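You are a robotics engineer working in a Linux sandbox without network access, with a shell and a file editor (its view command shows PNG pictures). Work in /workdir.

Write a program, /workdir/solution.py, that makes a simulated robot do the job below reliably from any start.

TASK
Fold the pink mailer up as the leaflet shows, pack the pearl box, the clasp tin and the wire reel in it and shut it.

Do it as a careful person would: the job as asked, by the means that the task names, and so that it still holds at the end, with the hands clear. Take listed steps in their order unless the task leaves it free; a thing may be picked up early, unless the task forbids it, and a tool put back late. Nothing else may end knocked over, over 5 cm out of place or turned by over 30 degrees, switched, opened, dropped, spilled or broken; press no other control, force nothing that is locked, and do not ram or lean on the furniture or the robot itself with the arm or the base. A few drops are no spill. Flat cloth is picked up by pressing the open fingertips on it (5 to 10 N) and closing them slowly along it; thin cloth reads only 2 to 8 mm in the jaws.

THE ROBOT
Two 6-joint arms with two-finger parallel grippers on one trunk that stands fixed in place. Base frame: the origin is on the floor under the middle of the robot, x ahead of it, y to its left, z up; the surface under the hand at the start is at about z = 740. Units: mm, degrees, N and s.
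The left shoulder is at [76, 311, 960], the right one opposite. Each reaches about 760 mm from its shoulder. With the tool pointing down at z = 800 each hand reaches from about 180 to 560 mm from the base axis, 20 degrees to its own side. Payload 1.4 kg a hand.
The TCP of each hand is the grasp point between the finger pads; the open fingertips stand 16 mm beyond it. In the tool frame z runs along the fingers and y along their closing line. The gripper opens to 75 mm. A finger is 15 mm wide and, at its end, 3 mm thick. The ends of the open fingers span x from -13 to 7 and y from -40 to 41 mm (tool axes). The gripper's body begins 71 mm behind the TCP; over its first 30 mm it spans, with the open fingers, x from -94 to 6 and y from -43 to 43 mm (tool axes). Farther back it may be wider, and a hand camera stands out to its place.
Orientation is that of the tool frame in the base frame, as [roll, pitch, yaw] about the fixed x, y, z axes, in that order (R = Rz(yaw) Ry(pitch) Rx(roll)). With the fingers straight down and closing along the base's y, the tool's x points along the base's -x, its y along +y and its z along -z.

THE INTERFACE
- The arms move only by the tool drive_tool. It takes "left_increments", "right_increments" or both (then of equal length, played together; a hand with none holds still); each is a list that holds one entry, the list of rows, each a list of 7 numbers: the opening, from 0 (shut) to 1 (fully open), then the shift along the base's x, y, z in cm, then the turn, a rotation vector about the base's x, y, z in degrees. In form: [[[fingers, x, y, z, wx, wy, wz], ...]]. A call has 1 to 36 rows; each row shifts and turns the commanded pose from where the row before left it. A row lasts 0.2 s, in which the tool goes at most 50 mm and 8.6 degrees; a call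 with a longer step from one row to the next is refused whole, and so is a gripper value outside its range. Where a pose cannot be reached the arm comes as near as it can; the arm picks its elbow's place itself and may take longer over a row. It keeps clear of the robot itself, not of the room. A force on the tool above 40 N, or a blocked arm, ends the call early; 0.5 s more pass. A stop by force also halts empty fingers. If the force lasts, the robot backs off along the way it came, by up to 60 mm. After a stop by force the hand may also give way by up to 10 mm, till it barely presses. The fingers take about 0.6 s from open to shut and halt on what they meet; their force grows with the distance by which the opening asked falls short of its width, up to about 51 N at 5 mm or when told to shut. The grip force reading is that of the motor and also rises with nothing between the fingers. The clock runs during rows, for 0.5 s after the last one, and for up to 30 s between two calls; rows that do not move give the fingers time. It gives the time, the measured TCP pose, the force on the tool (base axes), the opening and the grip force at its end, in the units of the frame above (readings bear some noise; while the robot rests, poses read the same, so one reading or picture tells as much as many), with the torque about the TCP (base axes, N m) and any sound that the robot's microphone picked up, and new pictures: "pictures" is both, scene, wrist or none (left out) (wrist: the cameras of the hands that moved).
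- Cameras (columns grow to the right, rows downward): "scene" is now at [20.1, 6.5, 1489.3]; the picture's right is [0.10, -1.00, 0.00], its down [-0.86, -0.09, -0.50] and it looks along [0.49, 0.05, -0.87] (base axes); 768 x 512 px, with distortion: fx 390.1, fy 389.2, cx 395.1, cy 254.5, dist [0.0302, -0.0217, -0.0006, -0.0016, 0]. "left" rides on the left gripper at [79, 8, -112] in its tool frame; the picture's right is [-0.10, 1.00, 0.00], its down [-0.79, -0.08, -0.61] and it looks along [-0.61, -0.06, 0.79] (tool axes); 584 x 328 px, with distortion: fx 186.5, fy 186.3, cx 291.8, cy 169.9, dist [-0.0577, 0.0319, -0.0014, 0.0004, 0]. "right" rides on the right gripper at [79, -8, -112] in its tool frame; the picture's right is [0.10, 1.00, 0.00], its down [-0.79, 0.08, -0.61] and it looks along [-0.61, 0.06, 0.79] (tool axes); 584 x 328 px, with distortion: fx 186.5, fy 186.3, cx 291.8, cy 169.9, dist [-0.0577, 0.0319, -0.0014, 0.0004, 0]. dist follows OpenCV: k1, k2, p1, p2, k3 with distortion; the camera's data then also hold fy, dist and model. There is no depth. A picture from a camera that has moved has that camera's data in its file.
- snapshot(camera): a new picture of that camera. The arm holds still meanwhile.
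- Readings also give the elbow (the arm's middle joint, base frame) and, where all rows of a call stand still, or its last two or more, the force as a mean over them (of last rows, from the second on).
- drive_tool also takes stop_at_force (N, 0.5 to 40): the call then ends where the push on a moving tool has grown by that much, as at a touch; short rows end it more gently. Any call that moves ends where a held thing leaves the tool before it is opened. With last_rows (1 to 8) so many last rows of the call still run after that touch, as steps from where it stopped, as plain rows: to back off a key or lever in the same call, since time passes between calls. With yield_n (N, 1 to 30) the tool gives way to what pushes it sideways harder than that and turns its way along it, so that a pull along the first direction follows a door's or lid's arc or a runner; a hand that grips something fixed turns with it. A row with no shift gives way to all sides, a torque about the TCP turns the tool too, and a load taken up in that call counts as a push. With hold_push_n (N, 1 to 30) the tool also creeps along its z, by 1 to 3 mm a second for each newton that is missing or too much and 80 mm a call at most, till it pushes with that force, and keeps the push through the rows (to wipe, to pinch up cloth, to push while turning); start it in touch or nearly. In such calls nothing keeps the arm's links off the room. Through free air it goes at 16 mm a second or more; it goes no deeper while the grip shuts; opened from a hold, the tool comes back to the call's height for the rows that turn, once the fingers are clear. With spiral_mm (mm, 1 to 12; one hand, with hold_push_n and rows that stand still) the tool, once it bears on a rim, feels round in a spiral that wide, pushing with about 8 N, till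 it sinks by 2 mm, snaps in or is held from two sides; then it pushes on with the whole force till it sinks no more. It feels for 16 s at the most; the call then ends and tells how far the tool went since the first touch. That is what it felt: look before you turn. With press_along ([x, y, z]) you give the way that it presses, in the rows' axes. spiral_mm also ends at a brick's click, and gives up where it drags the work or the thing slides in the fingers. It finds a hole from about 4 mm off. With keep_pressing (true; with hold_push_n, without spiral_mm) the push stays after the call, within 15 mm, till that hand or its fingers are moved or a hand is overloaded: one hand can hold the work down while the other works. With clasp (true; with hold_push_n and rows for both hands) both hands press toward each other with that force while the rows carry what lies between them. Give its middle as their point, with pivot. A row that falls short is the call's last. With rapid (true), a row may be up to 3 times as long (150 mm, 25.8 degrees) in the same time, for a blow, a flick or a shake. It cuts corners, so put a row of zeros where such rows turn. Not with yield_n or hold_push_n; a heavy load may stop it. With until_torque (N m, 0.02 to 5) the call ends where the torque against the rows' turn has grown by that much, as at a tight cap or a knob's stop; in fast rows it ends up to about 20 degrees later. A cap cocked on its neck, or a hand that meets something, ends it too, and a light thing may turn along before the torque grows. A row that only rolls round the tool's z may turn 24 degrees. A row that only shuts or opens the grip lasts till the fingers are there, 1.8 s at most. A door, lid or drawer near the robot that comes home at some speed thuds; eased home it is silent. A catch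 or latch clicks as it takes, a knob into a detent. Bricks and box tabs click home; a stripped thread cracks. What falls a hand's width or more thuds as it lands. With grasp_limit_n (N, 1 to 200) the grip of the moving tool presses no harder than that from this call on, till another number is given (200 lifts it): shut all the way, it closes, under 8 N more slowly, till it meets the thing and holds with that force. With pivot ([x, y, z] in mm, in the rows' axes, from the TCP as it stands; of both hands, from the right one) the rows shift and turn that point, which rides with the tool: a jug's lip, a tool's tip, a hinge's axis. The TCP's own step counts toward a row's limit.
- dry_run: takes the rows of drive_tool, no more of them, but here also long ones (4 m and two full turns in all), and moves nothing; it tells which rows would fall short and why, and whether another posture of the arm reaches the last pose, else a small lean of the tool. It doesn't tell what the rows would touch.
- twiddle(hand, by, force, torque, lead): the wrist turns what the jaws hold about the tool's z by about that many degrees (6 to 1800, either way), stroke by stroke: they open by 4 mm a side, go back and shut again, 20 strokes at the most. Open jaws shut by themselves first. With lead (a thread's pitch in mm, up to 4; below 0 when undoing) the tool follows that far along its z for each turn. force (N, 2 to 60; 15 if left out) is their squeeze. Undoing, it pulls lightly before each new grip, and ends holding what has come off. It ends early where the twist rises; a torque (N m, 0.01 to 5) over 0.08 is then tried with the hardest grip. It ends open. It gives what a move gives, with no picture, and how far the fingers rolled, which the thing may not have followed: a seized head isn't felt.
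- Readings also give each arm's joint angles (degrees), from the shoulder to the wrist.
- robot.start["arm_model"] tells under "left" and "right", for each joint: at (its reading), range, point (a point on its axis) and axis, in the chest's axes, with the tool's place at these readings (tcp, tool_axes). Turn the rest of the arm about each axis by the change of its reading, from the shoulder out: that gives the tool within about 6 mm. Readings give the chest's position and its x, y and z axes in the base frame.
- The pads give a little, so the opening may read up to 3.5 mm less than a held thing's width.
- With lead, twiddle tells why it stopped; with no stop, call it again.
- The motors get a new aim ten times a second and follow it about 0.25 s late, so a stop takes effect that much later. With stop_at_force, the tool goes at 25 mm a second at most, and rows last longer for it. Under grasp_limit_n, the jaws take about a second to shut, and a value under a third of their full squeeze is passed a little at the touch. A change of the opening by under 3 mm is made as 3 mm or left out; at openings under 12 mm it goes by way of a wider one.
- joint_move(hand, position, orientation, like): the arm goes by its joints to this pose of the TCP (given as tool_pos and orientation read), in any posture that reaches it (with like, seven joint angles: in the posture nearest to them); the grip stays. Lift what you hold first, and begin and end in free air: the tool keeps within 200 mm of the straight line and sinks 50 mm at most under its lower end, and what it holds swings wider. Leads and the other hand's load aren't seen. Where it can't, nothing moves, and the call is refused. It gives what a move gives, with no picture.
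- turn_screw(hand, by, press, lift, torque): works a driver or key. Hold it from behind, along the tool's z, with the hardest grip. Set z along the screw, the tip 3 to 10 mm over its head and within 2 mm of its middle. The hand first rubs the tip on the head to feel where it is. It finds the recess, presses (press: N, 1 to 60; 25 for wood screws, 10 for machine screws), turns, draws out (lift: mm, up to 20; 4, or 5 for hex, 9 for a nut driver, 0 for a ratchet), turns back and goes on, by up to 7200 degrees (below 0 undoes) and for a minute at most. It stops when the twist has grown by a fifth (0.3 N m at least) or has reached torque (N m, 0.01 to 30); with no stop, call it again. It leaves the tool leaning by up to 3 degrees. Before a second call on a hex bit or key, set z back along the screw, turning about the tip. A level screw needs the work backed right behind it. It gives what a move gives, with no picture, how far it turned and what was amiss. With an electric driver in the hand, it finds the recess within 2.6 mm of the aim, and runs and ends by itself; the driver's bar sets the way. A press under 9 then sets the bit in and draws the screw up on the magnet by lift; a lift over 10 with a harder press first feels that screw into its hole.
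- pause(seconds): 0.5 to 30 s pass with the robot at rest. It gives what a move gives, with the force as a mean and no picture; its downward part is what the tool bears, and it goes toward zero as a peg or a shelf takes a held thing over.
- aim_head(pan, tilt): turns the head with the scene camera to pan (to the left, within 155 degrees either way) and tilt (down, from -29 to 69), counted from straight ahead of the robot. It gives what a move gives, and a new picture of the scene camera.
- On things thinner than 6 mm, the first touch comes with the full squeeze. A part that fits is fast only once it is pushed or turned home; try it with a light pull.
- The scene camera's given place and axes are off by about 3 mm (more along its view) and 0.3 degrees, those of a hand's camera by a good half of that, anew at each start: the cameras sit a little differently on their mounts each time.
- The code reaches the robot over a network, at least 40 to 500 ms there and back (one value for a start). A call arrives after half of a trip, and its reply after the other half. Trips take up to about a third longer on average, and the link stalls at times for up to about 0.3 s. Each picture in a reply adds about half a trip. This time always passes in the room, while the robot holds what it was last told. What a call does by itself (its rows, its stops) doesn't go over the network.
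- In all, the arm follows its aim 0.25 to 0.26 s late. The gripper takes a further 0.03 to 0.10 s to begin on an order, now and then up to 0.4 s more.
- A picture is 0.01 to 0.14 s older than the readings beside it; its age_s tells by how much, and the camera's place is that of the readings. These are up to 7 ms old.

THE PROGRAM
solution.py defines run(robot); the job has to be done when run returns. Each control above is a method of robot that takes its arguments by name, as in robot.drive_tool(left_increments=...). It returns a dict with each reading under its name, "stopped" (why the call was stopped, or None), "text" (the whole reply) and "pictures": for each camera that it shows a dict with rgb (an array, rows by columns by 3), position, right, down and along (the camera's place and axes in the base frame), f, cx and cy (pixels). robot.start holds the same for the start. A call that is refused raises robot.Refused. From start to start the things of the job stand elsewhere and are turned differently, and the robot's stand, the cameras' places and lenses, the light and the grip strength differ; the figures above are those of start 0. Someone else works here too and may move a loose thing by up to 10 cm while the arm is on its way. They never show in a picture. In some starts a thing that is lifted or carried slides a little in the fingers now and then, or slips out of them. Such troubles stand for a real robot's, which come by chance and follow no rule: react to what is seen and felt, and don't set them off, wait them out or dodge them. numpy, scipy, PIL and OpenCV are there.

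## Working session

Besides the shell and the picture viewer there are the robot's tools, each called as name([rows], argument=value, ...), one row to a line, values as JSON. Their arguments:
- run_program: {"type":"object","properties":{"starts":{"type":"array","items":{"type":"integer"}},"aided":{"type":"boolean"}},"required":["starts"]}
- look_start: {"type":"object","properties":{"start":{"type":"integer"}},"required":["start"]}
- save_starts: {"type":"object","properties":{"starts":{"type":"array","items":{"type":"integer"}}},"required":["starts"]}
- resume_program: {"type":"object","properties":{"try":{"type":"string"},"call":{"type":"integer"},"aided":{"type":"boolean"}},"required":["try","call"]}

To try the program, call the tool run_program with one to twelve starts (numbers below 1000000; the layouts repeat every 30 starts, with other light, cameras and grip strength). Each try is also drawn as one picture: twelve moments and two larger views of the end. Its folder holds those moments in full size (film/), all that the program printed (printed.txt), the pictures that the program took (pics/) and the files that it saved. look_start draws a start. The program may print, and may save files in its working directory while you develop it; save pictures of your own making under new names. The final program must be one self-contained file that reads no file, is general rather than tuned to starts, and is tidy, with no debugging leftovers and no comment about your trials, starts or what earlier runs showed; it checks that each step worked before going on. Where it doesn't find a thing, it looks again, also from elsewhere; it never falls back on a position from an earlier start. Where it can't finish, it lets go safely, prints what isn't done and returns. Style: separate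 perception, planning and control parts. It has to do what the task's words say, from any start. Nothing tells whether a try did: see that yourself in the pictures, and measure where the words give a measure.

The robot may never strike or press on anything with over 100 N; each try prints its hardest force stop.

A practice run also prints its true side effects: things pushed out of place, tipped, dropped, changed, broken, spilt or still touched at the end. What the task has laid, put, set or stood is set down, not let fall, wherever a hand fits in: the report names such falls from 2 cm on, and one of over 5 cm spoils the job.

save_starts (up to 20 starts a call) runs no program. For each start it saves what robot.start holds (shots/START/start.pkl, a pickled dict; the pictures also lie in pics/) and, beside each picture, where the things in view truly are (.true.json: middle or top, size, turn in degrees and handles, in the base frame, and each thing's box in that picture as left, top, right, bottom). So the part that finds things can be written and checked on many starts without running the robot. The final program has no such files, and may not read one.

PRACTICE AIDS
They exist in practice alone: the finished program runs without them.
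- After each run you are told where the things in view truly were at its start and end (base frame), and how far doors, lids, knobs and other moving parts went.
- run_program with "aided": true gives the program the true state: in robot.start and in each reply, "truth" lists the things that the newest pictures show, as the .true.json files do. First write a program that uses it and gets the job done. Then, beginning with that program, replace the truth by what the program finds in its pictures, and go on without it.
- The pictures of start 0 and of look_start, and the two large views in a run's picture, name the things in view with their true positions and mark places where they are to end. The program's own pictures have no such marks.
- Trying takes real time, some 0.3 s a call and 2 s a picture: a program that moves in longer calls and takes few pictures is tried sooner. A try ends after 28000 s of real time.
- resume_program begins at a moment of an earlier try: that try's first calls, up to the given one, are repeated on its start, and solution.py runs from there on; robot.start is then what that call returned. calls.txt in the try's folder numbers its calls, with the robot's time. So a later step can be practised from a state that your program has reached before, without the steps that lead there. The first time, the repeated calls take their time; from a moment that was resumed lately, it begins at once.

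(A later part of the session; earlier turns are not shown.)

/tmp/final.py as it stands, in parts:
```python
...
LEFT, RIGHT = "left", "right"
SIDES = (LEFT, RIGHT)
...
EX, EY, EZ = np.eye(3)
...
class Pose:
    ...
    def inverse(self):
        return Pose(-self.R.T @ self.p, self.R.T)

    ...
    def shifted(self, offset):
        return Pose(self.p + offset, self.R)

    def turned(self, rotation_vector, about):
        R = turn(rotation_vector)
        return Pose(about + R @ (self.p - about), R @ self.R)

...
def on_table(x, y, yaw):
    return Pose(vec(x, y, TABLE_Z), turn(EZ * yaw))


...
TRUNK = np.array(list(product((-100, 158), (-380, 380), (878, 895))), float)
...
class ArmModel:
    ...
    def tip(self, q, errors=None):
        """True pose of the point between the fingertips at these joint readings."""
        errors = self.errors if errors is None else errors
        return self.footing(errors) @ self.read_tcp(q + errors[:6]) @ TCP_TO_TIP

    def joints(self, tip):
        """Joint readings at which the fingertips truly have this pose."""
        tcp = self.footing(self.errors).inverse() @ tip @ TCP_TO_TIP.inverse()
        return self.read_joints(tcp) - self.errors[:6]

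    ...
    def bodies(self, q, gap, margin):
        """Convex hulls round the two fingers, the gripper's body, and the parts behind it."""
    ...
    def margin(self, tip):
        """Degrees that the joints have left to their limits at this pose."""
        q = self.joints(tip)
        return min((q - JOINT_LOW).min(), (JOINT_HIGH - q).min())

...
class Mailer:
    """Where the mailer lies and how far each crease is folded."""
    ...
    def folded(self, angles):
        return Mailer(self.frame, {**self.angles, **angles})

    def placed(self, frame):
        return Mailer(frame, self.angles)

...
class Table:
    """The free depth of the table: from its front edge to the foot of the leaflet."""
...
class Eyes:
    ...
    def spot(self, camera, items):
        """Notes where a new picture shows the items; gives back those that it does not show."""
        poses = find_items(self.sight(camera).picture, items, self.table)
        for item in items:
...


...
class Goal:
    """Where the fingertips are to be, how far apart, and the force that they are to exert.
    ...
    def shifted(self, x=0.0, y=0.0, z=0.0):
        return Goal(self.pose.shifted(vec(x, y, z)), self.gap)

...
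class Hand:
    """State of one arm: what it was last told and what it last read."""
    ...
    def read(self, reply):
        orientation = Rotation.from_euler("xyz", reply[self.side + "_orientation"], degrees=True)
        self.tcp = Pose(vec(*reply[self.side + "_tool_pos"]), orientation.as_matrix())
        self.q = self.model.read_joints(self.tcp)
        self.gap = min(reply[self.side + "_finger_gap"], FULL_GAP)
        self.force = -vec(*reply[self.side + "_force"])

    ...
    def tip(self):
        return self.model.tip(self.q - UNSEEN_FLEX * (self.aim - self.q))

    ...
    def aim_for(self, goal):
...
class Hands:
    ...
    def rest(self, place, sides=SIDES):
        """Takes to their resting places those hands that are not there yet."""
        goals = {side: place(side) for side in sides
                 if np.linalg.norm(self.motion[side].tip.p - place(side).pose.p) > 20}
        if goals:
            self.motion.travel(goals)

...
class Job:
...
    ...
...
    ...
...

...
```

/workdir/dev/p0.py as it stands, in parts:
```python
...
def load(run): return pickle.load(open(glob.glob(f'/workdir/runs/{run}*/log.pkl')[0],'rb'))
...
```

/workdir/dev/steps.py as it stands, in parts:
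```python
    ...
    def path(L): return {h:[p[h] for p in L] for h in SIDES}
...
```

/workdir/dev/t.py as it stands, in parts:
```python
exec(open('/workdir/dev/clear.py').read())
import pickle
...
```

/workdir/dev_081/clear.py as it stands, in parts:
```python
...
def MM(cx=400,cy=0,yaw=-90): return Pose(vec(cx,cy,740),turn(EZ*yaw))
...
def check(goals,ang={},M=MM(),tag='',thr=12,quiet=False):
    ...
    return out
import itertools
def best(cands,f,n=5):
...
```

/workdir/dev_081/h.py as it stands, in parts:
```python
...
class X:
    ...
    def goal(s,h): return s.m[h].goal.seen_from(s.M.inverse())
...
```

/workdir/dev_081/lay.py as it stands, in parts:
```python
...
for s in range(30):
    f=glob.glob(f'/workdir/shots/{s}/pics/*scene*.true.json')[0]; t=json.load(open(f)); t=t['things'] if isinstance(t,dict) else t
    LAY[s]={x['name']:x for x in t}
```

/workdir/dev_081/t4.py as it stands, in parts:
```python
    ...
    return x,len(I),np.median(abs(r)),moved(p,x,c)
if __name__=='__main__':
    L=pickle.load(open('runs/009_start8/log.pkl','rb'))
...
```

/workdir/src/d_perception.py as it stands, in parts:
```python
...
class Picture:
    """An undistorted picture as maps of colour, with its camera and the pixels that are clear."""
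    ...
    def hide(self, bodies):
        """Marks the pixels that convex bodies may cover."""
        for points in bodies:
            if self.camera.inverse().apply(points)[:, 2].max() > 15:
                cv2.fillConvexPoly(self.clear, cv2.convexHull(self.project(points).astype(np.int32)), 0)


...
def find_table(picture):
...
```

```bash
            item.pose = poses.get(item.name, item.pose)
        return [item for item in items if item.name not in poses]


E
cat > src/g_job.py <<'E'
# ======================================================================================
# The job
# ======================================================================================

class Job:
    """The steps of the job. Each is checked with the cameras and repeated if it has not worked."""

    def __init__(self, robot):
        self.robot = robot
        self.motion = Motion(robot)
        self.hands = Hands(self.motion)
        self.eyes = Eyes(robot, self.motion.hands)
        self.packers = {}

    def steps(self):
        return [("finding the mailer and the three things", self.survey),
                ("clearing the space for the blank", self.clear_space),
                ("laying the blank square", self.lay_square),
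                ("lifting the flaps off the table", self.lift_flaps),
                ("folding the back wall up", self.fold_back_wall),
                ("folding the front wall up", self.fold_front_wall),
                ("folding the four ears in", self.fold_ears),
                ("rolling and locking the left side wall", lambda: self.lock_side(LEFT)),
                ("rolling and locking the right side wall", lambda: self.lock_side(RIGHT)),
                ("packing the three things", self.pack),
                ("shutting the lid", self.shut)]

    # ---- Looking and checking -------------------------------------------------------

    @property
    def mailer(self):
        return self.eyes.mailer

    @property
    def angles(self):
        return self.eyes.mailer.angles

    def look(self, expected=None, cameras=SIDES):
        self.eyes.look(expected, cameras)
        self.hands.frame = self.mailer.frame

    def confirm(self):
        """With a hand about to touch the mailer: makes sure that it has not been moved meanwhile."""
        if self.eyes.mailer_has_moved():
            raise Setback("the mailer has been moved")

    def work(self, action, expected, done, trouble, cameras=SIDES, tries=3):
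        """Repeats an action, and a look at the creases that it should change, till it is done."""
        for _ in range(tries):
            try:
                action()
            except Setback:
                self.hands.withdraw()
            self.look(expected, cameras)
            if done():
                return
        raise Failure(trouble)

    def unchanged(self, *creases):
        return {name: self.angles[name] for name in creases}

    def survey(self):
        self.eyes.turn_head()
        for place in (clear_of_table, gate, clear_of_table):
            self.hands.rest(place)
            if self.eyes.survey():
                break
        else:
            raise Failure("the flat mailer is not to be seen")
        self.calibrate(FIRST_VIEWS)
        self.find(self.eyes.items)

    def calibrate(self, views):
        """Shows the blank to the hand cameras from several sides, to learn how the arms truly stand."""
        for _ in range(3):
            sightings = []
            for view in views:
                with suppress(Setback):
                    self.motion.travel({side: viewpoint(side, view) for side in SIDES}, rest=2, pictures="wrist")
                    sightings += [self.eyes.mailer_sight(side, self.motion.reply) for side in SIDES]
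            self.hands.rest(clear_of_table)
            before = self.mailer.frame
            self.look()
            if apart(before, self.mailer.frame) < 3:
                self.eyes.calibrate([self.eyes.mailer_sight(Eyes.SCENE)] + sightings)
                self.hands.frame = self.mailer.frame
                return
        raise Failure("the blank does not lie still")

    def find(self, items):
        """Looks for the items with one camera after another, and from other places, till all are seen."""
        for place, pan in ((clear_of_table, 0), (gate, 0), (clear_of_table, 25), (gate, -25)):
            self.hands.rest(place)
            if pan:
                self.eyes.turn_head(pan)
            for camera in (Eyes.SCENE,) + SIDES:
                items = items and self.eyes.spot(camera, items)
            if pan:
                self.eyes.turn_head()
            if not items:
                return
        raise Failure("not to be seen: " + ", ".join(item.name for item in items))

    # ---- Moving the items -----------------------------------------------------------

    def pick(self, side, item, planner):
        """Takes an item off the table, after one more look at it from just above."""
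        grasp = planner(self.motion[side].model, item)
        if grasp is None:
            raise Setback("the item is out of reach")
        self.motion.travel({side: Goal(grasp.pose, OPEN_GAP).shifted(z=70)})
        before = item.pose
        if self.eyes.spot(side, [item]) or np.linalg.norm(item.pose.p - before.p) > 15:
            raise Setback("the item has been moved")
        goal = Goal(grasp.pose.shifted(item.pose.p - before.p), OPEN_GAP)
        self.motion.move({side: [goal.shifted(z=22)]})
        self.motion.land(side, goal)
        self.motion.set_gap({side: 0}, limit=30)
        self.motion.move({side: [goal.opened(0).shifted(z=45)]})
        self.check_grip(side, item)

    def holds(self, side, item):
        return abs(self.motion[side].gap - item.width + 2) < 6

    def check_grip(self, side, item):
        if not self.holds(side, item):
            raise Setback("the item is not in the jaws")

    def set_down(self, side, item, spot):
        """Sets the held item on the table, pointing away from the arm's foot."""
        hand = self.motion[side]
        heading = heading_from(hand.model, spot)
        elevation = np.degrees(np.arcsin(-hand.goal.pose.R[2, 2]))
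        goal = Goal(around_item(spot, pointing(heading, elevation), TABLE_Z))
        self.motion.travel({side: goal.shifted(z=45)})
        self.check_grip(side, item)
        self.motion.move({side: [goal.shifted(z=16)]})
        self.motion.land(side, goal.shifted(z=1))
        self.motion.set_gap({side: OPEN_GAP})
        self.motion.move({side: [goal.opened(OPEN_GAP).shifted(z=70)]})
        item.pose = on_table(*spot[:2], heading)

    def break_off(self, side, item):
        """After a setback with an item: puts it back if it is still held, and looks for it."""
        with suppress(Setback):
            self.motion.move({side: [Goal(self.motion[side].tip, self.motion[side].goal.gap).shifted(z=50)]})
            if self.holds(side, item):
                self.set_down(side, item, item.pose.p)
        self.find([item])

    def park(self, item, area):
        """Sees to it that an item lies outside the area, and so that it can be taken for packing."""
        side = self.packers[item.name]
        model, others = self.motion[side].model, [other for other in self.eyes.items if other is not item]
        for _ in range(6):
            grasp = plan_packing_grasp(model, item)
            if room_from(area, item.pose.p) > 35 and grasp and grasp.cost < 25:
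                return
            spot = plan_parking(model, item, others, area, self.eyes.table)
            if spot is None:
                break
            try:
                self.pick(side, item, plan_grasp)
                self.set_down(side, item, spot)
                self.find([item])
            except Setback:
                self.break_off(side, item)
        raise Failure(f"the {item.name} cannot be moved out of the way")

    def clear_space(self):
        self.packers = packing_hands(self.eyes.items)
        for item in self.eyes.items:
            self.park(item, working_area(self.mailer, self.eyes.table))

    def is_packed(self, item):
        x, y, _ = self.mailer.frame.inverse().apply(item.pose.p)
        return abs(x) < HALF_WIDTH - 15 and abs(y) < HALF_DEPTH - 10

    def put_in(self, side, item):
        way = packing_way(side, item)
        self.hands.travel({side: way[0]})
        self.check_grip(side, item)
        self.confirm()
        self.hands.move(side, way[1:-1], speed=90)
        self.motion.land(side, way[-1].seen_from(self.mailer.frame))
        self.check_grip(side, item)
        gap = self.motion[side].gap + 9
        self.motion.set_gap({side: gap})
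        item.pose = on_table(*self.mailer.frame.apply(way[-1].pose.p)[:2], yaw_of(self.mailer.frame) + 90)
        self.hands.move(side, [goal.opened(gap) for goal in way[-3:0:-1]])
        self.hands.rest(gate)
        self.eyes.spot(Eyes.SCENE, [item])

    def pack(self):
        for item in self.eyes.items:
            side = self.packers[item.name]
            for _ in range(6):
                if self.is_packed(item):
                    break
                try:
                    if plan_packing_grasp(self.motion[side].model, item) is None:
                        self.park(item, working_area(self.mailer, self.eyes.table))
                    self.pick(side, item, plan_packing_grasp)
                    self.put_in(side, item)
                except Setback:
                    self.break_off(side, item)
                    self.hands.rest(gate)
                    self.look()
            if not self.is_packed(item):
                raise Failure(f"the {item.name} is not in the box")

    # ---- Moving the mailer ----------------------------------------------------------

    def slide(self, place, tolerance=12):
        """Drags the mailer by two flat panels till it lies at the place."""
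        models = {side: self.motion[side].model for side in SIDES}
        for _ in range(12):
            target = short_of_leaflet(self.mailer, place, self.eyes.table)
            if apart(self.mailer.frame, target) < tolerance:
                return
            tracks = plan_slide(models, self.mailer, target, self.eyes.table)
            if tracks is None:
                break
            try:
                self.drag(tracks)
            except Setback:
                self.hands.withdraw()
            self.hands.rest(clear_of_table)
            self.look()
        raise Failure("the mailer cannot be slid into place")

    def drag(self, tracks):
        starts = {side: Goal(poses[0]) for side, poses in tracks.items()}
        self.motion.travel({side: start.shifted(z=70) for side, start in starts.items()})
        self.confirm()
        self.motion.move({side: [start.shifted(z=6)] for side, start in starts.items()})
        self.motion.settle(*SIDES, tolerance=2)
        self.motion.move({side: dragging(poses) for side, poses in tracks.items()}, speed=70, keep_trim=True)
        ends = {side: Goal(Pose(self.motion[side].tip.p, start.pose.R)) for side, start in starts.items()}
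        self.motion.move({side: [end.pushing(-5 * EZ), end.shifted(z=5), end.shifted(z=70)]
                          for side, end in ends.items()}, speed=80)

    def lay_square(self):
        self.slide(front_wall_place(self.eyes.table))
        self.calibrate(CLOSE_VIEWS)

    def hold_down(self, hold):
        self.hands.travel({hold.side: hold.way[0]})
        self.confirm()
        self.hands.press_down(hold)

    def finish(self, side):
        """Takes the working hand away, and then the holding one."""
        self.hands.rest(gate, [side])
        self.hands.let_go()
        self.hands.rest(gate)

    # ---- Folding --------------------------------------------------------------------

    def lift_flaps(self):
        for pinch, place, tolerance in ((FRONT_PINCH, front_wall_place(self.eyes.table), 16),
                                        (WING_PINCH, WING_PLACE, 14),
                                        (HEM_PINCHES[0], FLAT_PLACE, 14), (HEM_PINCHES[1], FLAT_PLACE, 30)):
            self.work(lambda: (self.slide(place, tolerance), self.pinch_up(pinch)), {pinch.name: 17},
                      lambda: self.angles[pinch.name] > 11, f"the {pinch.name} stays flat", [pinch.side], tries=4)

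    def pinch_up(self, pinch):
        side, hand = pinch.side, self.motion[pinch.side]
        self.hands.rest(clear_of_table, [OTHER[side]])
        self.hands.travel({side: pinch.start.shifted(z=60)})
        self.confirm()
        self.hands.move(side, [pinch.start.shifted(z=7)])
        self.motion.settle(side)
        self.hands.move(side, pinch.landing(), speed=60, keep_trim=True)
        pivot = pinch.pivot(self.hands.tip(side))
        self.hands.move(side, [pinch.swung(pivot, 0, pinch.span, share=0.6)],
                        keep_trim=True, rest=5, grasp_limit_n=8)
        width = hand.gap + 2
        with suppress(Setback):
            self.hands.move(side, [pinch.swung(pivot, angle, width) for angle in pinch.SWING],
                            keep_trim=True, speed=70, rest=15)
        self.hands.move(side, pinch.release(pivot, width, min(FULL_GAP, hand.gap + 12)), keep_trim=True, speed=80)

    def fold_back_wall(self):
        others = ("lid", "right lid wing", "right back ear")
        for action, expected, least in ((self.lift_lid, 22, 12), (lambda: self.tip_back_wall(102), 54, 44),
                                        (lambda: self.tip_back_wall(150), 84, 76)):
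            if self.angles["back wall"] < least:
                self.work(action, {"back wall": expected, **self.unchanged(*others)},
                          lambda: self.angles["back wall"] >= least, "the back wall does not stay up")

    def lift_lid(self):
        """A fingertip slips under the raised wing and lifts the back wall by the lid."""
        self.slide(FLAT_PLACE, 25)
        self.hands.rest(gate)
        self.hold_down(LIFT_HOLD)
        self.hands.approach(RIGHT, [LID_ENTRY[0].shifted(z=60), LID_ENTRY[0]], 1.2)
        self.hands.move(RIGHT, LID_ENTRY[1:], speed=40, keep_trim=True)
        self.hands.move(RIGHT, LID_LIFT, speed=60, rest=15)
        self.hands.move(RIGHT, LID_EXIT, speed=80)
        self.finish(RIGHT)

    def tip_back_wall(self, top):
        """Bends the back wall forward to `top`; it springs back to somewhat over half of that."""
        place, hold = (FLAT_PLACE, LIFT_HOLD) if top < 110 else (WORK_PLACE, BACK_HOLD)
        self.slide(place, 25 if top < 110 else 14)
        self.hands.rest(gate)
        self.hold_down(hold)
        rest, sprung = self.angles["back wall"], 0.58 * top
        start, end = behind_back_wall(rest - 15, rest), behind_back_wall(sprung - 13, sprung)
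        self.hands.approach(RIGHT, [start.shifted(100, 0, 15), start])
        arc = np.linspace(rest, top, 9)
        self.hands.move(RIGHT, [behind_back_wall(angle, rest) for angle in arc], speed=60)
        self.motion.settle(RIGHT)
        self.robot.pause(seconds=8)
        self.hands.move(RIGHT, [behind_back_wall(angle, sprung) for angle in np.linspace(top, sprung, 5)[1:]]
                        + [end, end.shifted(100, 0, 15)], speed=80)
        self.finish(RIGHT)

    def fold_front_wall(self):
        self.work(self.tip_front_wall, {"front wall": 86, **self.unchanged("back wall", "lid")},
                  lambda: self.angles["front wall"] > 74, "the front wall does not stay up")

    def tip_front_wall(self, top=152):
        self.hold_down(FRONT_HOLD)
        rest = self.angles["front wall"]
        start = before_front_wall(rest, rest).shifted(y=-16)
        self.hands.approach(RIGHT, [start.shifted(z=70), start])
        arc = [angle for angle in (20, 30, 45, 60, 75, 90, 105, 120, 135, 143, top) if angle > rest]
        self.hands.push([before_front_wall(angle, rest) for angle in arc], speed=60)
        self.motion.settle(RIGHT)
        self.robot.pause(seconds=6)
        end = before_front_wall(80, 90)
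        self.hands.push([before_front_wall(angle, 88) for angle in (135, 120, 105, 90)]
                        + [end.shifted(y=-15), end.shifted(40, -25, 60)], speed=80)
        self.finish(RIGHT)

    def open_ears(self, side):
        return [end for end in (BACK, FRONT) if self.angles[f"{side} {end} ear"] < 72]

    def fold_ears(self):
        for side in SIDES:
            expected = {f"{side} {end} ear": 86 for end in (BACK, FRONT)}
            self.work(lambda: self.turn_ears_in(side), {**expected, **self.unchanged("back wall", "front wall", "lid")},
                      lambda: not self.open_ears(side), f"the {side} ears do not stay in")

    def turn_ears_in(self, side, top=152):
        self.hold_down(SIDE_HOLDS[OTHER[side]])
        s = SIGN[side]
        for end in self.open_ears(side):
            wall = self.angles[end + " wall"]
            start, done = behind_ear(side, end, wall, -32), behind_ear(side, end, wall, 70, 90)
            self.hands.approach(side, [start.shifted(s * 50, 0, 60), start.shifted(s * 25, 0, 8), start])
            self.hands.push([behind_ear(side, end, wall, angle) for angle in (0, 20, 45, 70, 90, 110, 130, 140, top)],
                            speed=60)
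            self.motion.settle(side, ignore=EZ)
            self.robot.pause(seconds=4)
            self.hands.push([behind_ear(side, end, wall, angle, 90) for angle in (130, 110, 90)]
                            + [done, done.shifted(s * 70, -20, 50)], speed=80)
        self.finish(side)

    def lock_side(self, side):
        hem = {name: angle for name, angle in locked_side(side).items() if "ear" not in name}
        expected = {**hem, "back wall": 90, "front wall": 90, **self.unchanged("lid", side + " lid wing")}
        self.work(lambda: self.roll_side(side), expected,
                  lambda: self.angles[side + " outer wall"] > 80 and sum(self.angles[name] for name in hem) > 245,
                  f"the {side} side wall does not lock")
        self.eyes.mailer = self.mailer.folded(locked_side(side))

    def roll_side(self, side):
        self.hold_down(SIDE_HOLDS[OTHER[side]])
        for end in (BACK, FRONT):
            if self.angles[end + " wall"] < 85:
                self.right_wall(side, end)
        if self.angles[side + " lid wing"] > 8:
            self.flatten_wing(side)
        *way, under = roll_entry(side)
        self.hands.approach(side, way, 1.2)
        self.hands.move(side, [under], speed=40, keep_trim=True)
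        self.hands.push([rolling(side, *stage) for stage in ROLL_STAGES] + [rolled(side)], speed=50)
        self.motion.set_gap({side: 0}, limit=200)
        self.motion.set_gap({side: 30})
        self.hands.move(side, [rolled(side).opened(30).backed(70), on_wall_top(side, 85), on_wall_top(side, 71)])
        self.motion.settle(side, tolerance=2)
        self.hands.move(side, [on_wall_top(side, 66), on_wall_top(side, 66, 14)], speed=50, keep_trim=True)
        self.hands.move(side, [on_wall_top(side, 68), on_wall_top(side, 110)])
        self.finish(side)

    def right_wall(self, side, end):
        """Nudges a wall upright, so that its ear lies where the side wall will close over it."""
        s, start, done = SIGN[side], righting(side, end, 52), righting(side, end, 80)
        way_in, way_out = {BACK: ((s * 70, -15, 25), [(s * 90, 0, 20), (s * 120, -90, 20)]),
                           FRONT: ((s * 20, -10, 60), [(s * 20, -10, 60)])}[end]
        self.hands.approach(side, [start.shifted(*way_in), start])
        self.hands.push([righting(side, end, angle) for angle in (70, 94)], speed=50)
        self.motion.settle(side)
        self.hands.push([done] + [done.shifted(*offset) for offset in way_out])

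    def flatten_wing(self, side):
        """Bends a wing back out of the way of the hand that rolls the side wall."""
        self.hands.travel({side: before_wing(side, 45).backed(50)})
        self.hands.move(side, [before_wing(side, angle) for angle in (45, 15, -18)], speed=60)
        self.motion.settle(side, tolerance=2)
        self.robot.pause(seconds=2)
        self.hands.move(side, [before_wing(side, 20), before_wing(side, 20).backed(70)])

    # ---- Shutting -------------------------------------------------------------------

    def shut(self):
        wings = [side + " lid wing" for side in SIDES]
        self.look(self.unchanged("lid", "tuck", *wings))
        self.work(self.curl_tuck, {"lid": -3, "tuck": 53}, lambda: self.angles["tuck"] > 42, "the tuck stays straight")
        self.work(self.lower_wings_in, {"lid": 32, "tuck": 64, **dict.fromkeys(wings, 87)},
                  lambda: lid_lean(self.mailer) > 26 and min(self.angles[name] for name in wings) > 76,
                  "the lid's wings do not stay inside")
        self.work(self.tuck_in, {"lid": 63, "tuck": 105},
                  lambda: lid_lean(self.mailer) > 52 and self.angles["tuck"] > 85, "the tuck does not go in")
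        self.work(self.press_lid, {"lid": 90, "tuck": 88}, lambda: lid_lean(self.mailer) > 85, "the lid does not stay shut")
        self.hands.rest(clear_of_table)

    def take_front_wall(self, side, place):
        """Takes the box by its front wall, slides it to the place and holds it there."""
        open_grip = front_wall_grip(side, 36)
        self.hands.travel({side: open_grip.backed(70)})
        self.confirm()
        self.hands.move(side, [open_grip])
        self.motion.settle(side)
        self.motion.set_gap({side: 0}, limit=200)
        hold = Hold(side, front_wall_grip(side).pushing(-9 * EZ), [open_grip.backed(70), open_grip])
        self.hands.hold, self.hands.frame = hold, place
        self.hands.move(side, [front_wall_grip(side)], speed=60)
        self.motion.settle(side)
        self.hands.move(side, [hold.goal], keep_trim=True)
        shift = place @ self.mailer.frame.inverse()
        for item in filter(self.is_packed, self.eyes.items):
            item.pose = shift @ item.pose
        self.eyes.mailer = self.mailer.placed(place)
        self.look()

    def curl_tuck(self, top=116, lean=-25):
        """Gives the tuck a set, with the lid leaning back so that it keeps none itself."""
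        self.take_front_wall(LEFT, SHUTTING_PLACE)
        start = curling(lid_lean(self.mailer), self.angles["tuck"], 36)
        self.hands.approach(RIGHT, [start.backed(80), start], 1.2)
        self.motion.set_gap({RIGHT: 0}, limit=200)
        self.hands.push([curling(lean * share, top * share, loaded=True) for share in np.linspace(0, 1, 8)[1:]], speed=70)
        self.motion.settle(RIGHT, tolerance=2)
        self.robot.pause(seconds=3)
        way_back = [curling(*stage) for stage in ((0.8 * lean, 0.8 * top), (-10, 72), (5, 62), (14, 56), (4, 47), (3, 50))]
        self.hands.push(way_back + [way_back[-1].opened(30), way_back[-1].opened(30).backed(85)], speed=70)
        self.finish(RIGHT)

    def lower_wings_in(self, low=36):
        """Both hands fold the wings in and lower the lid by them; then a fingertip takes it on down."""
        def both(wing, lean, **options):
            return {side: wing_grip(side, wing, lean, **options) for side in SIDES}

        def follow(stages, speed):
            self.hands.move_both({side: [stage[side] for stage in stages] for side in SIDES}, speed=speed)
            self.motion.settle(*SIDES, tolerance=1.5)

        lean = lid_lean(self.mailer)
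        starts = {side: wing_grip(side, self.angles[side + " lid wing"], lean, 36) for side in SIDES}
        self.hands.travel({side: start.backed(70) for side, start in starts.items()})
        self.confirm()
        follow([starts], 120)
        self.motion.set_gap(dict.fromkeys(SIDES, 0), limit=200)
        first = min(self.angles[side + " lid wing"] for side in SIDES)
        follow([both(wing, lean, down=1) for wing in np.linspace(first, 92, 7)[1:]], 70)
        follow([both(91, angle, down=1.5) for angle in np.linspace(lean, low, 4)[1:]], 50)
        self.hands.move(LEFT, [wing_grip(LEFT, 91, low, down=2.5)], keep_trim=True)
        self.leave_wing(RIGHT, low)
        self.look({"lid": 30, **self.unchanged("tuck"), "left lid wing": 90, "right lid wing": 87}, [RIGHT])
        ridge = on_ridge(lid_lean(self.mailer), self.angles["tuck"])
        self.hands.approach(RIGHT, [ridge.shifted(70, -10, 30), ridge.shifted(z=22), ridge.shifted(z=7)], 1.2)
        self.hands.move(RIGHT, [ridge.pushing(-3 * EZ)], speed=30, keep_trim=True)
        self.leave_wing(LEFT, low)
        self.hands.move(RIGHT, [on_ridge(angle, 56, 3) for angle in (40, 46, 52)], speed=30, keep_trim=True, rest=15)
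        self.hands.move(RIGHT, [on_ridge(52, 56), on_ridge(46, 56).shifted(z=4), on_ridge(36, 56).shifted(z=25)], speed=25)
        self.hands.rest(gate)

    def leave_wing(self, side, lean):
        slack = wing_grip(side, 90, lean)
        self.hands.move(side, [slack, slack.opened(12)], rest=2, keep_trim=True)
        out = slack.opened(12).backed(28)
        self.hands.move(side, [out, out.shifted(SIGN[side] * 45, 0, 25)], speed=60)
        self.hands.rest(gate, [side])

    def tuck_in(self):
        lean, tuck = lid_lean(self.mailer), self.angles["tuck"]
        start = astride_ridge(lean, tuck, wide=True)
        self.hands.approach(RIGHT, [start.shifted(70, -10, 40), start.shifted(z=35), start.shifted(z=8)], 1.2)
        stages = tucking(lean, tuck)
        for stage in stages:
            self.hands.move(RIGHT, [stage], speed=30, keep_trim=True, grasp_limit_n=200)
        free = stages[-1].opened(stages[-1].gap + 14)
        self.hands.move(RIGHT, [free, free.shifted(z=55)], speed=60)
        self.hands.rest(gate)

    def press_lid(self):
        start = on_lid(lid_lean(self.mailer))
        self.hands.approach(RIGHT, [start.shifted(60, -10, 45), start.shifted(z=35), start.shifted(z=8)])
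        self.hands.move(RIGHT, [on_lid(*stage) for stage in ((max(lid_lean(self.mailer), 72), 2), (82, 3), (92, 6), (92, 12))],
                        speed=30, keep_trim=True, rest=20)
        self.hands.move(RIGHT, [on_lid(92), on_lid(90).shifted(z=50)], speed=30)
        self.hands.rest(gate)


def run(robot):
    job = Job(robot)
    steps = job.steps()
    for index, (_, step) in enumerate(steps):
        try:
            step()
        except (Failure, Setback, robot.Refused) as trouble:
            with suppress(robot.Refused):
                job.hands.withdraw()
            print(f"Stopped: {trouble}. Not done: " + "; ".join(name for name, _ in steps[index:]) + ".")
            return
    print("The mailer is folded, packed and shut.")
E
sed -i 's/^WORK_PLACE = on_table(440, 0, -90)/WORK_PLACE, SHUTTING_PLACE = on_table(440, 0, -90), on_table(428, 0, -90)/' src/e_planning.py
cat > dev/build.sh <<'E'
# usage: build.sh [final | dev [RUN_START STEP]]
cd /workdir
cat src/a_geom.py src/b_arm.py src/c_mailer.py src/d_perception.py src/d2_calibration.py src/d3_eyes.py src/e_planning.py src/f_control.py src/g_job.py > /tmp/final.py
if [ "$1" = final ]; then cp /tmp/final.py solution.py; else
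python3 - "$@" <<'P'
import sys,pickle,glob,os
a=sys.argv[1:]; st=None
if len(a)>2:
    L=pickle.load(open(glob.glob(f'/workdir/runs/{a[1]}/log.pkl')[0],'rb')); n,st=L['states'][int(a[2])]; print('resume try',a[1],'call',n)
open('/workdir/solution.py','w').write(open('/tmp/final.py').read()+f"\nSTATE={st!r}\nUNTIL={os.environ.get('UNTIL','99')}\nTRACE={os.environ.get('TRACE','()')}\n"+open('/workdir/dev/wrap.py').read())
P
fi
python3 -m py_compile solution.py; wc -l /tmp/final.py
E
cat > dev/wrap.py <<'E'
import pickle, base64, time, zlib, traceback, sys
np.set_printoptions(precision=0, suppress=True, linewidth=200)
def abbr(n): return ''.join(w[0] for w in n.split()).upper() if ' ' in n else n
def things(r):
    t=r.get('truth',[]); return t['things'] if isinstance(t,dict) else t
def freeze(o):
    if isinstance(o,(Pose,Goal,Mailer,Item,Table,Hold)): return ('@',type(o).__name__,freeze(vars(o)))
    if isinstance(o,dict): return {k:freeze(v) for k,v in o.items()}
    if isinstance(o,list): return [freeze(v) for v in o]
    return o
def thaw(o):
    if isinstance(o,tuple) and len(o)==3 and isinstance(o[0],str) and o[0]=='@': return globals()[o[1]](**thaw(o[2]))
    if isinstance(o,dict): return {k:thaw(v) for k,v in o.items()}
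    if isinstance(o,list): return [thaw(v) for v in o]
    return o
class Spy:
    def __init__(s,robot): s.robot=robot; s.start=robot.start; s.Refused=robot.Refused; s.n=0; s.log=[]; s.ang={}; s.items={}; s.fresh=set(); s.M=None; s.raw=None; s.job=None; s.t=0; s.take(robot.start)
    def take(s,r):
        seen={}; s.t=r.get('time_s',s.t)
        for x in things(r):
            if x['name']=='pink mailer': s.M=on_table(*x['centre'][:2],x['yaw']); s.raw=x
            elif 'now' in x: n=x['name'][12:]; n='tuck' if 'tuck' in n else n; s.ang[n]=x['now']; seen[n]=x
            elif 'pink' not in x['name']: s.items[x['name']]=x
        if not seen or s.M is None: return
        s.fresh=set(seen); ax=lambda n: s.M.R.T@vec(*seen[n]['axis'])
        def tilt(n,e):
            u=ax(n)*(-1 if 'right' in n else 1)*e; return np.degrees(np.arctan2(u[2],u[1]*e))
        def put(n,v):
            if n not in s.fresh and len(v): s.ang[n]=float(np.mean(v)); s.fresh.add(n)
        for end,e in END_SIGN.items(): put(end+' wall',[tilt(n,e) for n in seen if n.endswith(end+' ear')])
        if 'back wall' in s.fresh: put('lid',[wrap(tilt(n,1)-s.ang['back wall']) for n in seen if 'wing' in n])
    def where(s):
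        f=sys._getframe(); o=[]
        while f:
            if isinstance(f.f_locals.get('self'),Job) and f.f_code.co_name not in('work','look','<lambda>'): o.append(f.f_code.co_name)
            f=f.f_back
        return o[0] if o else ''
    def __getattr__(s,k):
        def f(**kw):
            r=getattr(s.robot,k)(**kw); s.n+=1; s.take(r); j=s.job
            q={a:b for a,b in r.items() if a!='pictures'}; q['pictures']={c:{a:b for a,b in p.items() if a!='rgb'} for c,p in r.get('pictures',{}).items()}
            s.log.append(dict(n=s.n,where=s.where(),call=k,r=q,ang=dict(s.ang),fresh=set(s.fresh),raw=s.raw,frame=freeze(j.hands.frame),mailer=freeze(j.eyes.mailer),items=freeze(j.eyes.items),
                goal={h:freeze(j.motion[h].goal) for h in SIDES},aim={h:j.motion[h].aim for h in SIDES},errors={h:j.motion[h].model.errors for h in SIDES},scene=j.eyes.calibration.scene_errors))
            odd=[x for x in r['text'].split('\n') if not x.startswith(('left_','right_','chest','head','time_s','left joints','right joints','stops so far'))]
            if odd and k not in('snapshot','aim_head'): print(' !',s.n,s.where(),' | '.join(odd)[:110])
            return r
        return f
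def state_of(job,spy,step):
    e=job.eyes; d=dict(step=step,n=spy.n,ang=spy.ang,table=e.table,mailer=e.mailer,items=e.items,backdrop=e.backdrop,scene=e.calibration.scene_errors,packers=job.packers)
    for h in SIDES: a=job.motion[h]; d[h]=[a.model.errors,a.aim,a.trim,a.goal]
    return base64.b64encode(zlib.compress(pickle.dumps(freeze(d)))).decode()
def restore(job,spy,state):
    d=thaw(pickle.loads(zlib.decompress(base64.b64decode(state)))); e=job.eyes; spy.n=d['n']; spy.ang={**d['ang'],**spy.ang}
    e.table,e.mailer,e.items,e.backdrop,e.calibration.scene_errors,job.packers=[d[k] for k in('table','mailer','items','backdrop','scene','packers')]; job.hands.frame=e.mailer.frame
    for h in SIDES: a=job.motion[h]; a.model.errors,a.aim,a.trim,a.goal=d[h]
    return d['step']
def run(robot):
    spy=Spy(robot); job=Job(spy); spy.job=job; first=restore(job,spy,STATE) if STATE else 0; states={}; V=open('verbose.txt','w'); looks=[]
    look=job.eyes.look; t0=time.process_time(); now=[first]
    def loud(expected=None,cameras=()):
        n0=spy.n; before=freeze(job.mailer); look(expected,cameras); m=job.mailer; f=m.frame
        looks.append(dict(n0=n0,n=spy.n,expected=expected,cameras=cameras,before=before,after=freeze(m),where=spy.where()))
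        o=f'{spy.n} {spy.where()} {f.p[:2]} {yaw_of(f):.0f}'
        if spy.M: o+=f' d{f.p[:2]-spy.M.p[:2]} {wrap(yaw_of(f)-yaw_of(spy.M)):.0f} t{spy.raw["tilt"]}'
        print(o,*[f'{abbr(k)} {m.angles[k]:.0f}/{spy.ang.get(k,0):.0f}'+'?'*(k not in spy.fresh) for k in expected or ()],file=V)
    job.eyes.look=loud
    init=Setback.__init__
    def noisy(self,*a): init(self,*a); print(' setback',spy.n,spy.where(),str(a[0])[:60]); print(' setback',spy.n,spy.where(),a,file=V)
    Setback.__init__=noisy
    play=job.motion._play
    def traced(*a,**k):
        play(*a,**k)
        if now[0] in TRACE: r=job.motion.reply; spy.snapshot(camera='scene'); job.motion.reply=r
    job.motion._play=traced
    work=job.work
    def counted(action,expected,done,trouble,*a,**k):
        def d():
            ok=done()
            if not ok: print(' redo',spy.n,trouble[4:],*[f'{abbr(k)} {job.angles[k]:.0f}/{spy.ang.get(k,0):.0f}' for k in expected])
            return ok
        work(action,expected,d,trouble,*a,**k)
    job.work=counted
    try:
        for i,(name,step) in enumerate(job.steps()):
            if i<first: continue
            now[0]=i; states[i]=(spy.n,state_of(job,spy,i)); print('--',i,name,spy.n,spy.t,file=V)
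            if i>UNTIL: break
            step()
        print('DONE',end=' ')
    except (Failure,Setback,robot.Refused) as e: print('FAILED step',now[0],spy.n,repr(e)[:150])
    except Exception: print(traceback.format_exc()[-900:])
    finally:
        pickle.dump(dict(log=spy.log,states=states,looks=looks,table=freeze(job.eyes.table),backdrop=job.eyes.backdrop),open('log.pkl','wb')); V.close()
        print(f'calls {spy.n} t {spy.t:.0f} cpu {time.process_time()-t0:.0f}')
E
sh dev/build.sh dev
```

```text
2062 /tmp/final.py
```

```bash
cd /workdir; cat > dev/fake.py <<'E'
import sys,pickle,json,glob,functools,collections
exec(open('/tmp/final.py').read())
np.set_printoptions(precision=0, suppress=True, linewidth=200)
src=open('/workdir/dev/clear.py').read(); exec(src[src.index('def MM'):src.index('import itertools')])
LAY={}
for s in range(30):
    t=json.load(open(glob.glob(f'/workdir/shots/{s}/pics/*scene*.true.json')[0])); t=t['things'] if isinstance(t,dict) else t
    LAY[s]={x['name']:x for x in t}
def where():
    f=sys._getframe()
    while f:
        if isinstance(f.f_locals.get('self'),Job) and f.f_code.co_name not in('work','look','<lambda>','play','aim'): return f.f_code.co_name
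        f=f.f_back
class Robot:
    Refused=KeyError
    def __init__(s,n): s.start=pickle.load(open(f'/workdir/shots/{n}/start.pkl','rb')); s.t=0
    def pause(s,seconds): s.t+=seconds
    def aim_head(s,**k): pass
def fake(n,edge,leaflet,collide=False,first=0,last=99):
    R=Robot(n); job=Job(R); L=LAY[n]; e=job.eyes; m=L['pink mailer']; e.table=Table(edge,leaflet); e.mailer=Mailer(on_table(*m['centre'][:2],m['yaw'])); job.hands.frame=e.mailer.frame
    for it in e.items: it.pose=on_table(*L[it.name]['centre'][:2],L[it.name]['yaw'])
    def look(expected=None,cameras=()): e.mailer=e.mailer.folded(expected or {})
    e.look=look; e.mailer_has_moved=lambda: False; e.spot=lambda c,i: []; job.holds=lambda s,i: True; job.calibrate=lambda v: None
    worst=collections.defaultdict(lambda:(99,)); hits=collections.defaultdict(lambda:(99,)); low=[]; counts=collections.Counter(); mode=['move']
    def play(aims,rest=0,**o):
        w=where(); R.t+=0.2*(max(len(a) for a in aims.values())+rest)+0.8; counts['calls']+=1
        if collide and mode[0]=='swing':
            for k in range(0,max(len(a) for a in aims.values()),1):
                G={h:Goal(e.mailer.frame.inverse()@job.motion[h].model.tip(aims[h][k][0] if h in aims else job.motion[h].model.joints(job.motion[h].goal.pose)),round(job.motion[h].goal.gap)) for h in SIDES}
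                for d,nm in check(G,e.mailer.angles,e.mailer.frame,quiet=True)[:3]:
                    if 'joint' not in nm and (nm[0]+'.'!=nm[:2] or {'l':LEFT,'r':RIGHT}[nm[0]] in aims): hits[w,nm]=min(hits[w,nm],(round(d),k,len(list(aims.values())[0])))
        for h,a in aims.items():
            H=job.motion[h]; H.aim=a[-1][0]; H.q=H.model.joints(H.goal.pose); H.gap=H.goal.gap
            if w=='pinch_up' and H.gap==0: H.gap=66
    job.motion._play=play; job.motion.settle=lambda *a,**k: None
    sw=job.motion._swing
    def swing(g,**o): mode[0]='swing'; sw(g,**o); mode[0]='move'
    job.motion.travel=swing
    Hand.tip=property(lambda H: H.goal.pose)
    for h in SIDES:
        def aim(goal,H=job.motion[h],h=h):
            q=H.model.joints(goal.pose); w=where(); mg=min(H.model.margin(goal.pose),q[2]-35); k=(w,h[0]); worst[k]=min(worst[k],(round(mg),tuple(int(v) for v in q)))
            if w not in('pick','set_down'):
                for B in H.model.bodies(q,goal.gap,0)[:5]: low.extend([(*p[:2],w) for p in B[B[:,2]<762]])
            return Hand.aim_for(H,goal)
        job.motion[h].aim_for=aim
    drag=job.drag
    def fdrag(tr):
        drag(tr); a,b=[np.array([tr[h][k].p for h in SIDES]) for k in (0,-1)]; ang=lambda p: np.degrees(np.arctan2(*(p[1]-p[0])[1::-1]))
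        e.mailer=e.mailer.placed(e.mailer.frame.turned(EZ*(ang(b)-ang(a)),a[0]).shifted(b[0]-a[0])); counts['drags']+=1
    job.drag=fdrag
    sd=job.set_down; parks=[]
    def fsd(s,i,spot): sd(s,i,spot); parks.append((i.name[:5],*map(int,spot[:2])))
    job.set_down=fsd
    err=''
    for i,(name,step) in enumerate(job.steps()):
        if i==0: job.hands.rest(clear_of_table); continue
        if i>last: break
        try: step()
        except (Failure,Setback) as x: err=f'FAIL {i} {x}'; break
    return dict(err=err,worst=worst,hits=hits,low=low,counts=counts,t=R.t,parks=parks)
if __name__=='__main__':
    for edge,leaf in ((190,674),(340,815)):
        r=fake(8 if edge==190 else 16,edge,leaf,True); print(edge,r['err'],r['counts'],r['t'],r['parks'])
        print(' joints',[(k,v) for k,v in r['worst'].items() if v[0]<10])
        print(' hits',[(k,v) for k,v in r['hits'].items() if v[0]<12])
        P=np.array([p[:2] for p in r['low']]); print(' low',P.min(0),P.max(0),{p[2] for p in r['low'] if abs(p[1])>300})
E
time python3 dev/fake.py
```

```text
190  Counter({'calls': 277, 'drags': 4}) 840.6000000000006 [('pearl', 600, 400), ('clasp', 420, 440), ('wire ', 500, -440)]
 joints [((None, 'l'), (8, (-35, 5, 94, 80, 90, -35))), ((None, 'r'), (8, (-35, 5, 94, 80, 90, -35))), (('find', 'l'), (8, (-35, 5, 94, 80, 90, -35))), (('find', 'r'), (8, (-35, 5, 94, 80, 90, -35))), (('slide', 'l'), (8, (-35, 5, 94, 80, 90, -35))), (('slide', 'r'), (8, (-35, 5, 94, 80, 90, -35))), (('pinch_up', 'l'), (8, (-35, 5, 94, 80, 90, -35))), (('tip_back_wall', 'r'), (-7, (-4, 84, 28, 83, 22, -17))), (('shut', 'l'), (8, (-35, 5, 94, 80, 90, -35))), (('shut', 'r'), (8, (-35, 5, 94, 80, 90, -35)))]
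 hits [((None, 'l.camx'), (3, 17, 18)), ((None, 'r.camx'), (3, 17, 18)), (('pick', 'l.camx'), (8, 0, 15)), (('find', 'l.camx'), (3, 17, 18)), (('pick', 'r.camx'), (8, 0, 14)), (('find', 'r.camx'), (3, 13, 14)), (('drag', 'r.camx'), (8, 0, 21)), (('drag', 'l.camx'), (8, 0, 19)), (('slide', 'r.camx'), (3, 17, 18)), (('slide', 'l.camx'), (3, 17, 18)), (('pinch_up', 'r.camx'), (7, 0, 20)), (('pinch_up', 'l.camx'), (4, 19, 20)), (('lift_lid', 'l.camx'), (7, 0, 17)), (('tip_back_wall', 'r.body-table'), (11, 18, 19)), (('tip_back_wall', 'l.camx'), (7, 0, 14)), (('tip_back_wall', 'r.camx'), (7, 0, 14)), (('finish', 'r.body-tuck'), (6, 0, 14)), (('tuck_in', 'r.finger-lid'), (9, 2, 12)), (('tuck_in', 'r.finger-tuck'), (1, 0, 12)), (('shut', 'r.camx'), (5, 13, 14)), (('shut', 'l.camx'), (5, 13, 14))]
 low [ 244. -361.] [631. 361.] {'roll_side', 'tip_back_wall'}Traceback (most recent call last):
  File "/workdir/dev/fake.py", line 64, in <module>
    r=fake(8 if edge==190 else 16,edge,leaf,True); print(edge,r['err'],r['counts'],r['t'],r['parks'])
  File "/workdir/dev/fake.py", line 20, in fake
    R=Robot(n); job=Job(R); L=LAY[n]; e=job.eyes; m=L['pink mailer']; e.table=Table(edge,leaflet); e.mailer=Mailer(on_table(*m['centre'][:2],m['yaw'])); job.hands.frame=e.mailer.frame
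                    ~~~^^^
  File "<string>", line 1552, in __init__
  File "<string>", line 1361, in __init__
  File "<string>", line 1326, in __init__
  File "/workdir/dev/fake.py", line 39, in <lambda>
    Hand.tip=property(lambda H: H.goal.pose)
                                ^^^^^^
AttributeError: 'Hand' object has no attribute 'goal'

real	0m37.256s
user	0m36.505s
sys	0m0.227s
```

```bash
cd /workdir; sed -i 's/Hand.tip=property(lambda H: H.goal.pose)/Hand.tip=property(lambda H: H.goal.pose if hasattr(H,"goal") else H.model.tip(H.q))/' dev/fake.py; python3 - <<'E'
import sys; sys.path.insert(0,'/workdir/dev')
from fake import *
for n in range(30):
    P=Picture(pickle.load(open(f'/workdir/shots/{n}/start.pkl','rb'))['pictures']['scene']); P.hide([TRUNK]); T=find_table(P); edge=min((190,240,290,340),key=lambda e:abs(e-T.edge))
    r=fake(n,edge,edge+480); print(n,int(T.edge),int(T.leaflet),r['err'],r['counts']['drags'],r['parks'],[(k[0][:6],k[1],v[0]) for k,v in r['worst'].items() if v[0]<5 and k[0]!='tip_back_wall'])
E
```

```text
0 288 670  4 [('pearl', 460, 440), ('clasp', 560, 420), ('wire ', 480, -440)] []
1 198 580  4 [('pearl', 360, 440), ('clasp', 500, 440), ('wire ', 420, -440)] []
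2 236 706  6 [('pearl', 360, 440), ('clasp', 560, 420)] []
3 196 578  4 [('pearl', 480, 440), ('clasp', 360, 440), ('wire ', 520, -440)] []
4 448 830 FAIL 1 the clasp tin cannot be moved out of the way 0 [] []
5 286 668  4 [('pearl', 360, 440), ('wire ', 520, -440)] []
6 334 716  4 [('pearl', 560, 420), ('clasp', 520, 520), ('wire ', 560, -420)] [('pinch_', 'r', -21)]
7 290 672  4 [('clasp', 560, 420), ('wire ', 440, -440)] []
8 240 622  4 [('pearl', 600, 400), ('clasp', 420, 440), ('wire ', 500, -440)] []
9 242 624  6 [('pearl', 420, 440), ('clasp', 560, 420), ('wire ', 380, -440)] []
10 238 620  5 [('pearl', 460, 440), ('clasp', 340, 440), ('wire ', 500, -440)] []
11 218 600  4 [('pearl', 400, 440), ('clasp', 300, 440), ('wire ', 380, -440)] []
12 284 782  4 [('pearl', 340, 440), ('wire ', 380, -440)] []
13 234 616  4 [('clasp', 540, 440), ('wire ', 560, -420)] []
14 340 722  4 [('pearl', 520, 440), ('clasp', 500, 540), ('wire ', 560, -420)] [('pinch_', 'r', -21)]
15 340 722  4 [('pearl', 480, 440), ('clasp', 500, 540), ('wire ', 540, -440)] [('pinch_', 'r', -21)]
16 238 620  6 [('clasp', 540, 440), ('wire ', 540, -440)] []
17 448 830  5 [('pearl', 400, 440), ('clasp', 520, 440), ('wire ', 400, -440)] [('pinch_', 'r', -21)]
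18 334 716  4 [('clasp', 400, 440), ('wire ', 560, -420)] [('pinch_', 'r', -21)]
19 238 620  5 [('clasp', 420, 440), ('wire ', 560, -420)] []
20 288 670  4 [('pearl', 440, 440), ('clasp', 560, 420), ('wire ', 420, -440)] []
21 242 624  5 [('pearl', 580, 420), ('wire ', 340, -440)] []
22 240 622  4 [('clasp', 320, 440), ('wire ', 460, -440)] []
23 296 678  4 [('clasp', 460, 440), ('wire ', 440, -440)] []
24 244 626  4 [('pearl', 360, 440), ('clasp', 560, 420), ('wire ', 480, -440)] []
25 290 672 FAIL 2 the mailer cannot be slid into place 1 [('wire ', 460, -440)] []
26 448 830  4 [('clasp', 400, 440), ('wire ', 460, -440)] [('pinch_', 'r', -21)]
27 288 670  4 [('pearl', 520, 440), ('wire ', 520, -440)] []
28 196 578  4 [('pearl', 500, 440), ('wire ', 440, -440)] []
29 290 672  4 [('pearl', 400, 440), ('clasp', 560, 420), ('wire ', 560, -420)] []
```

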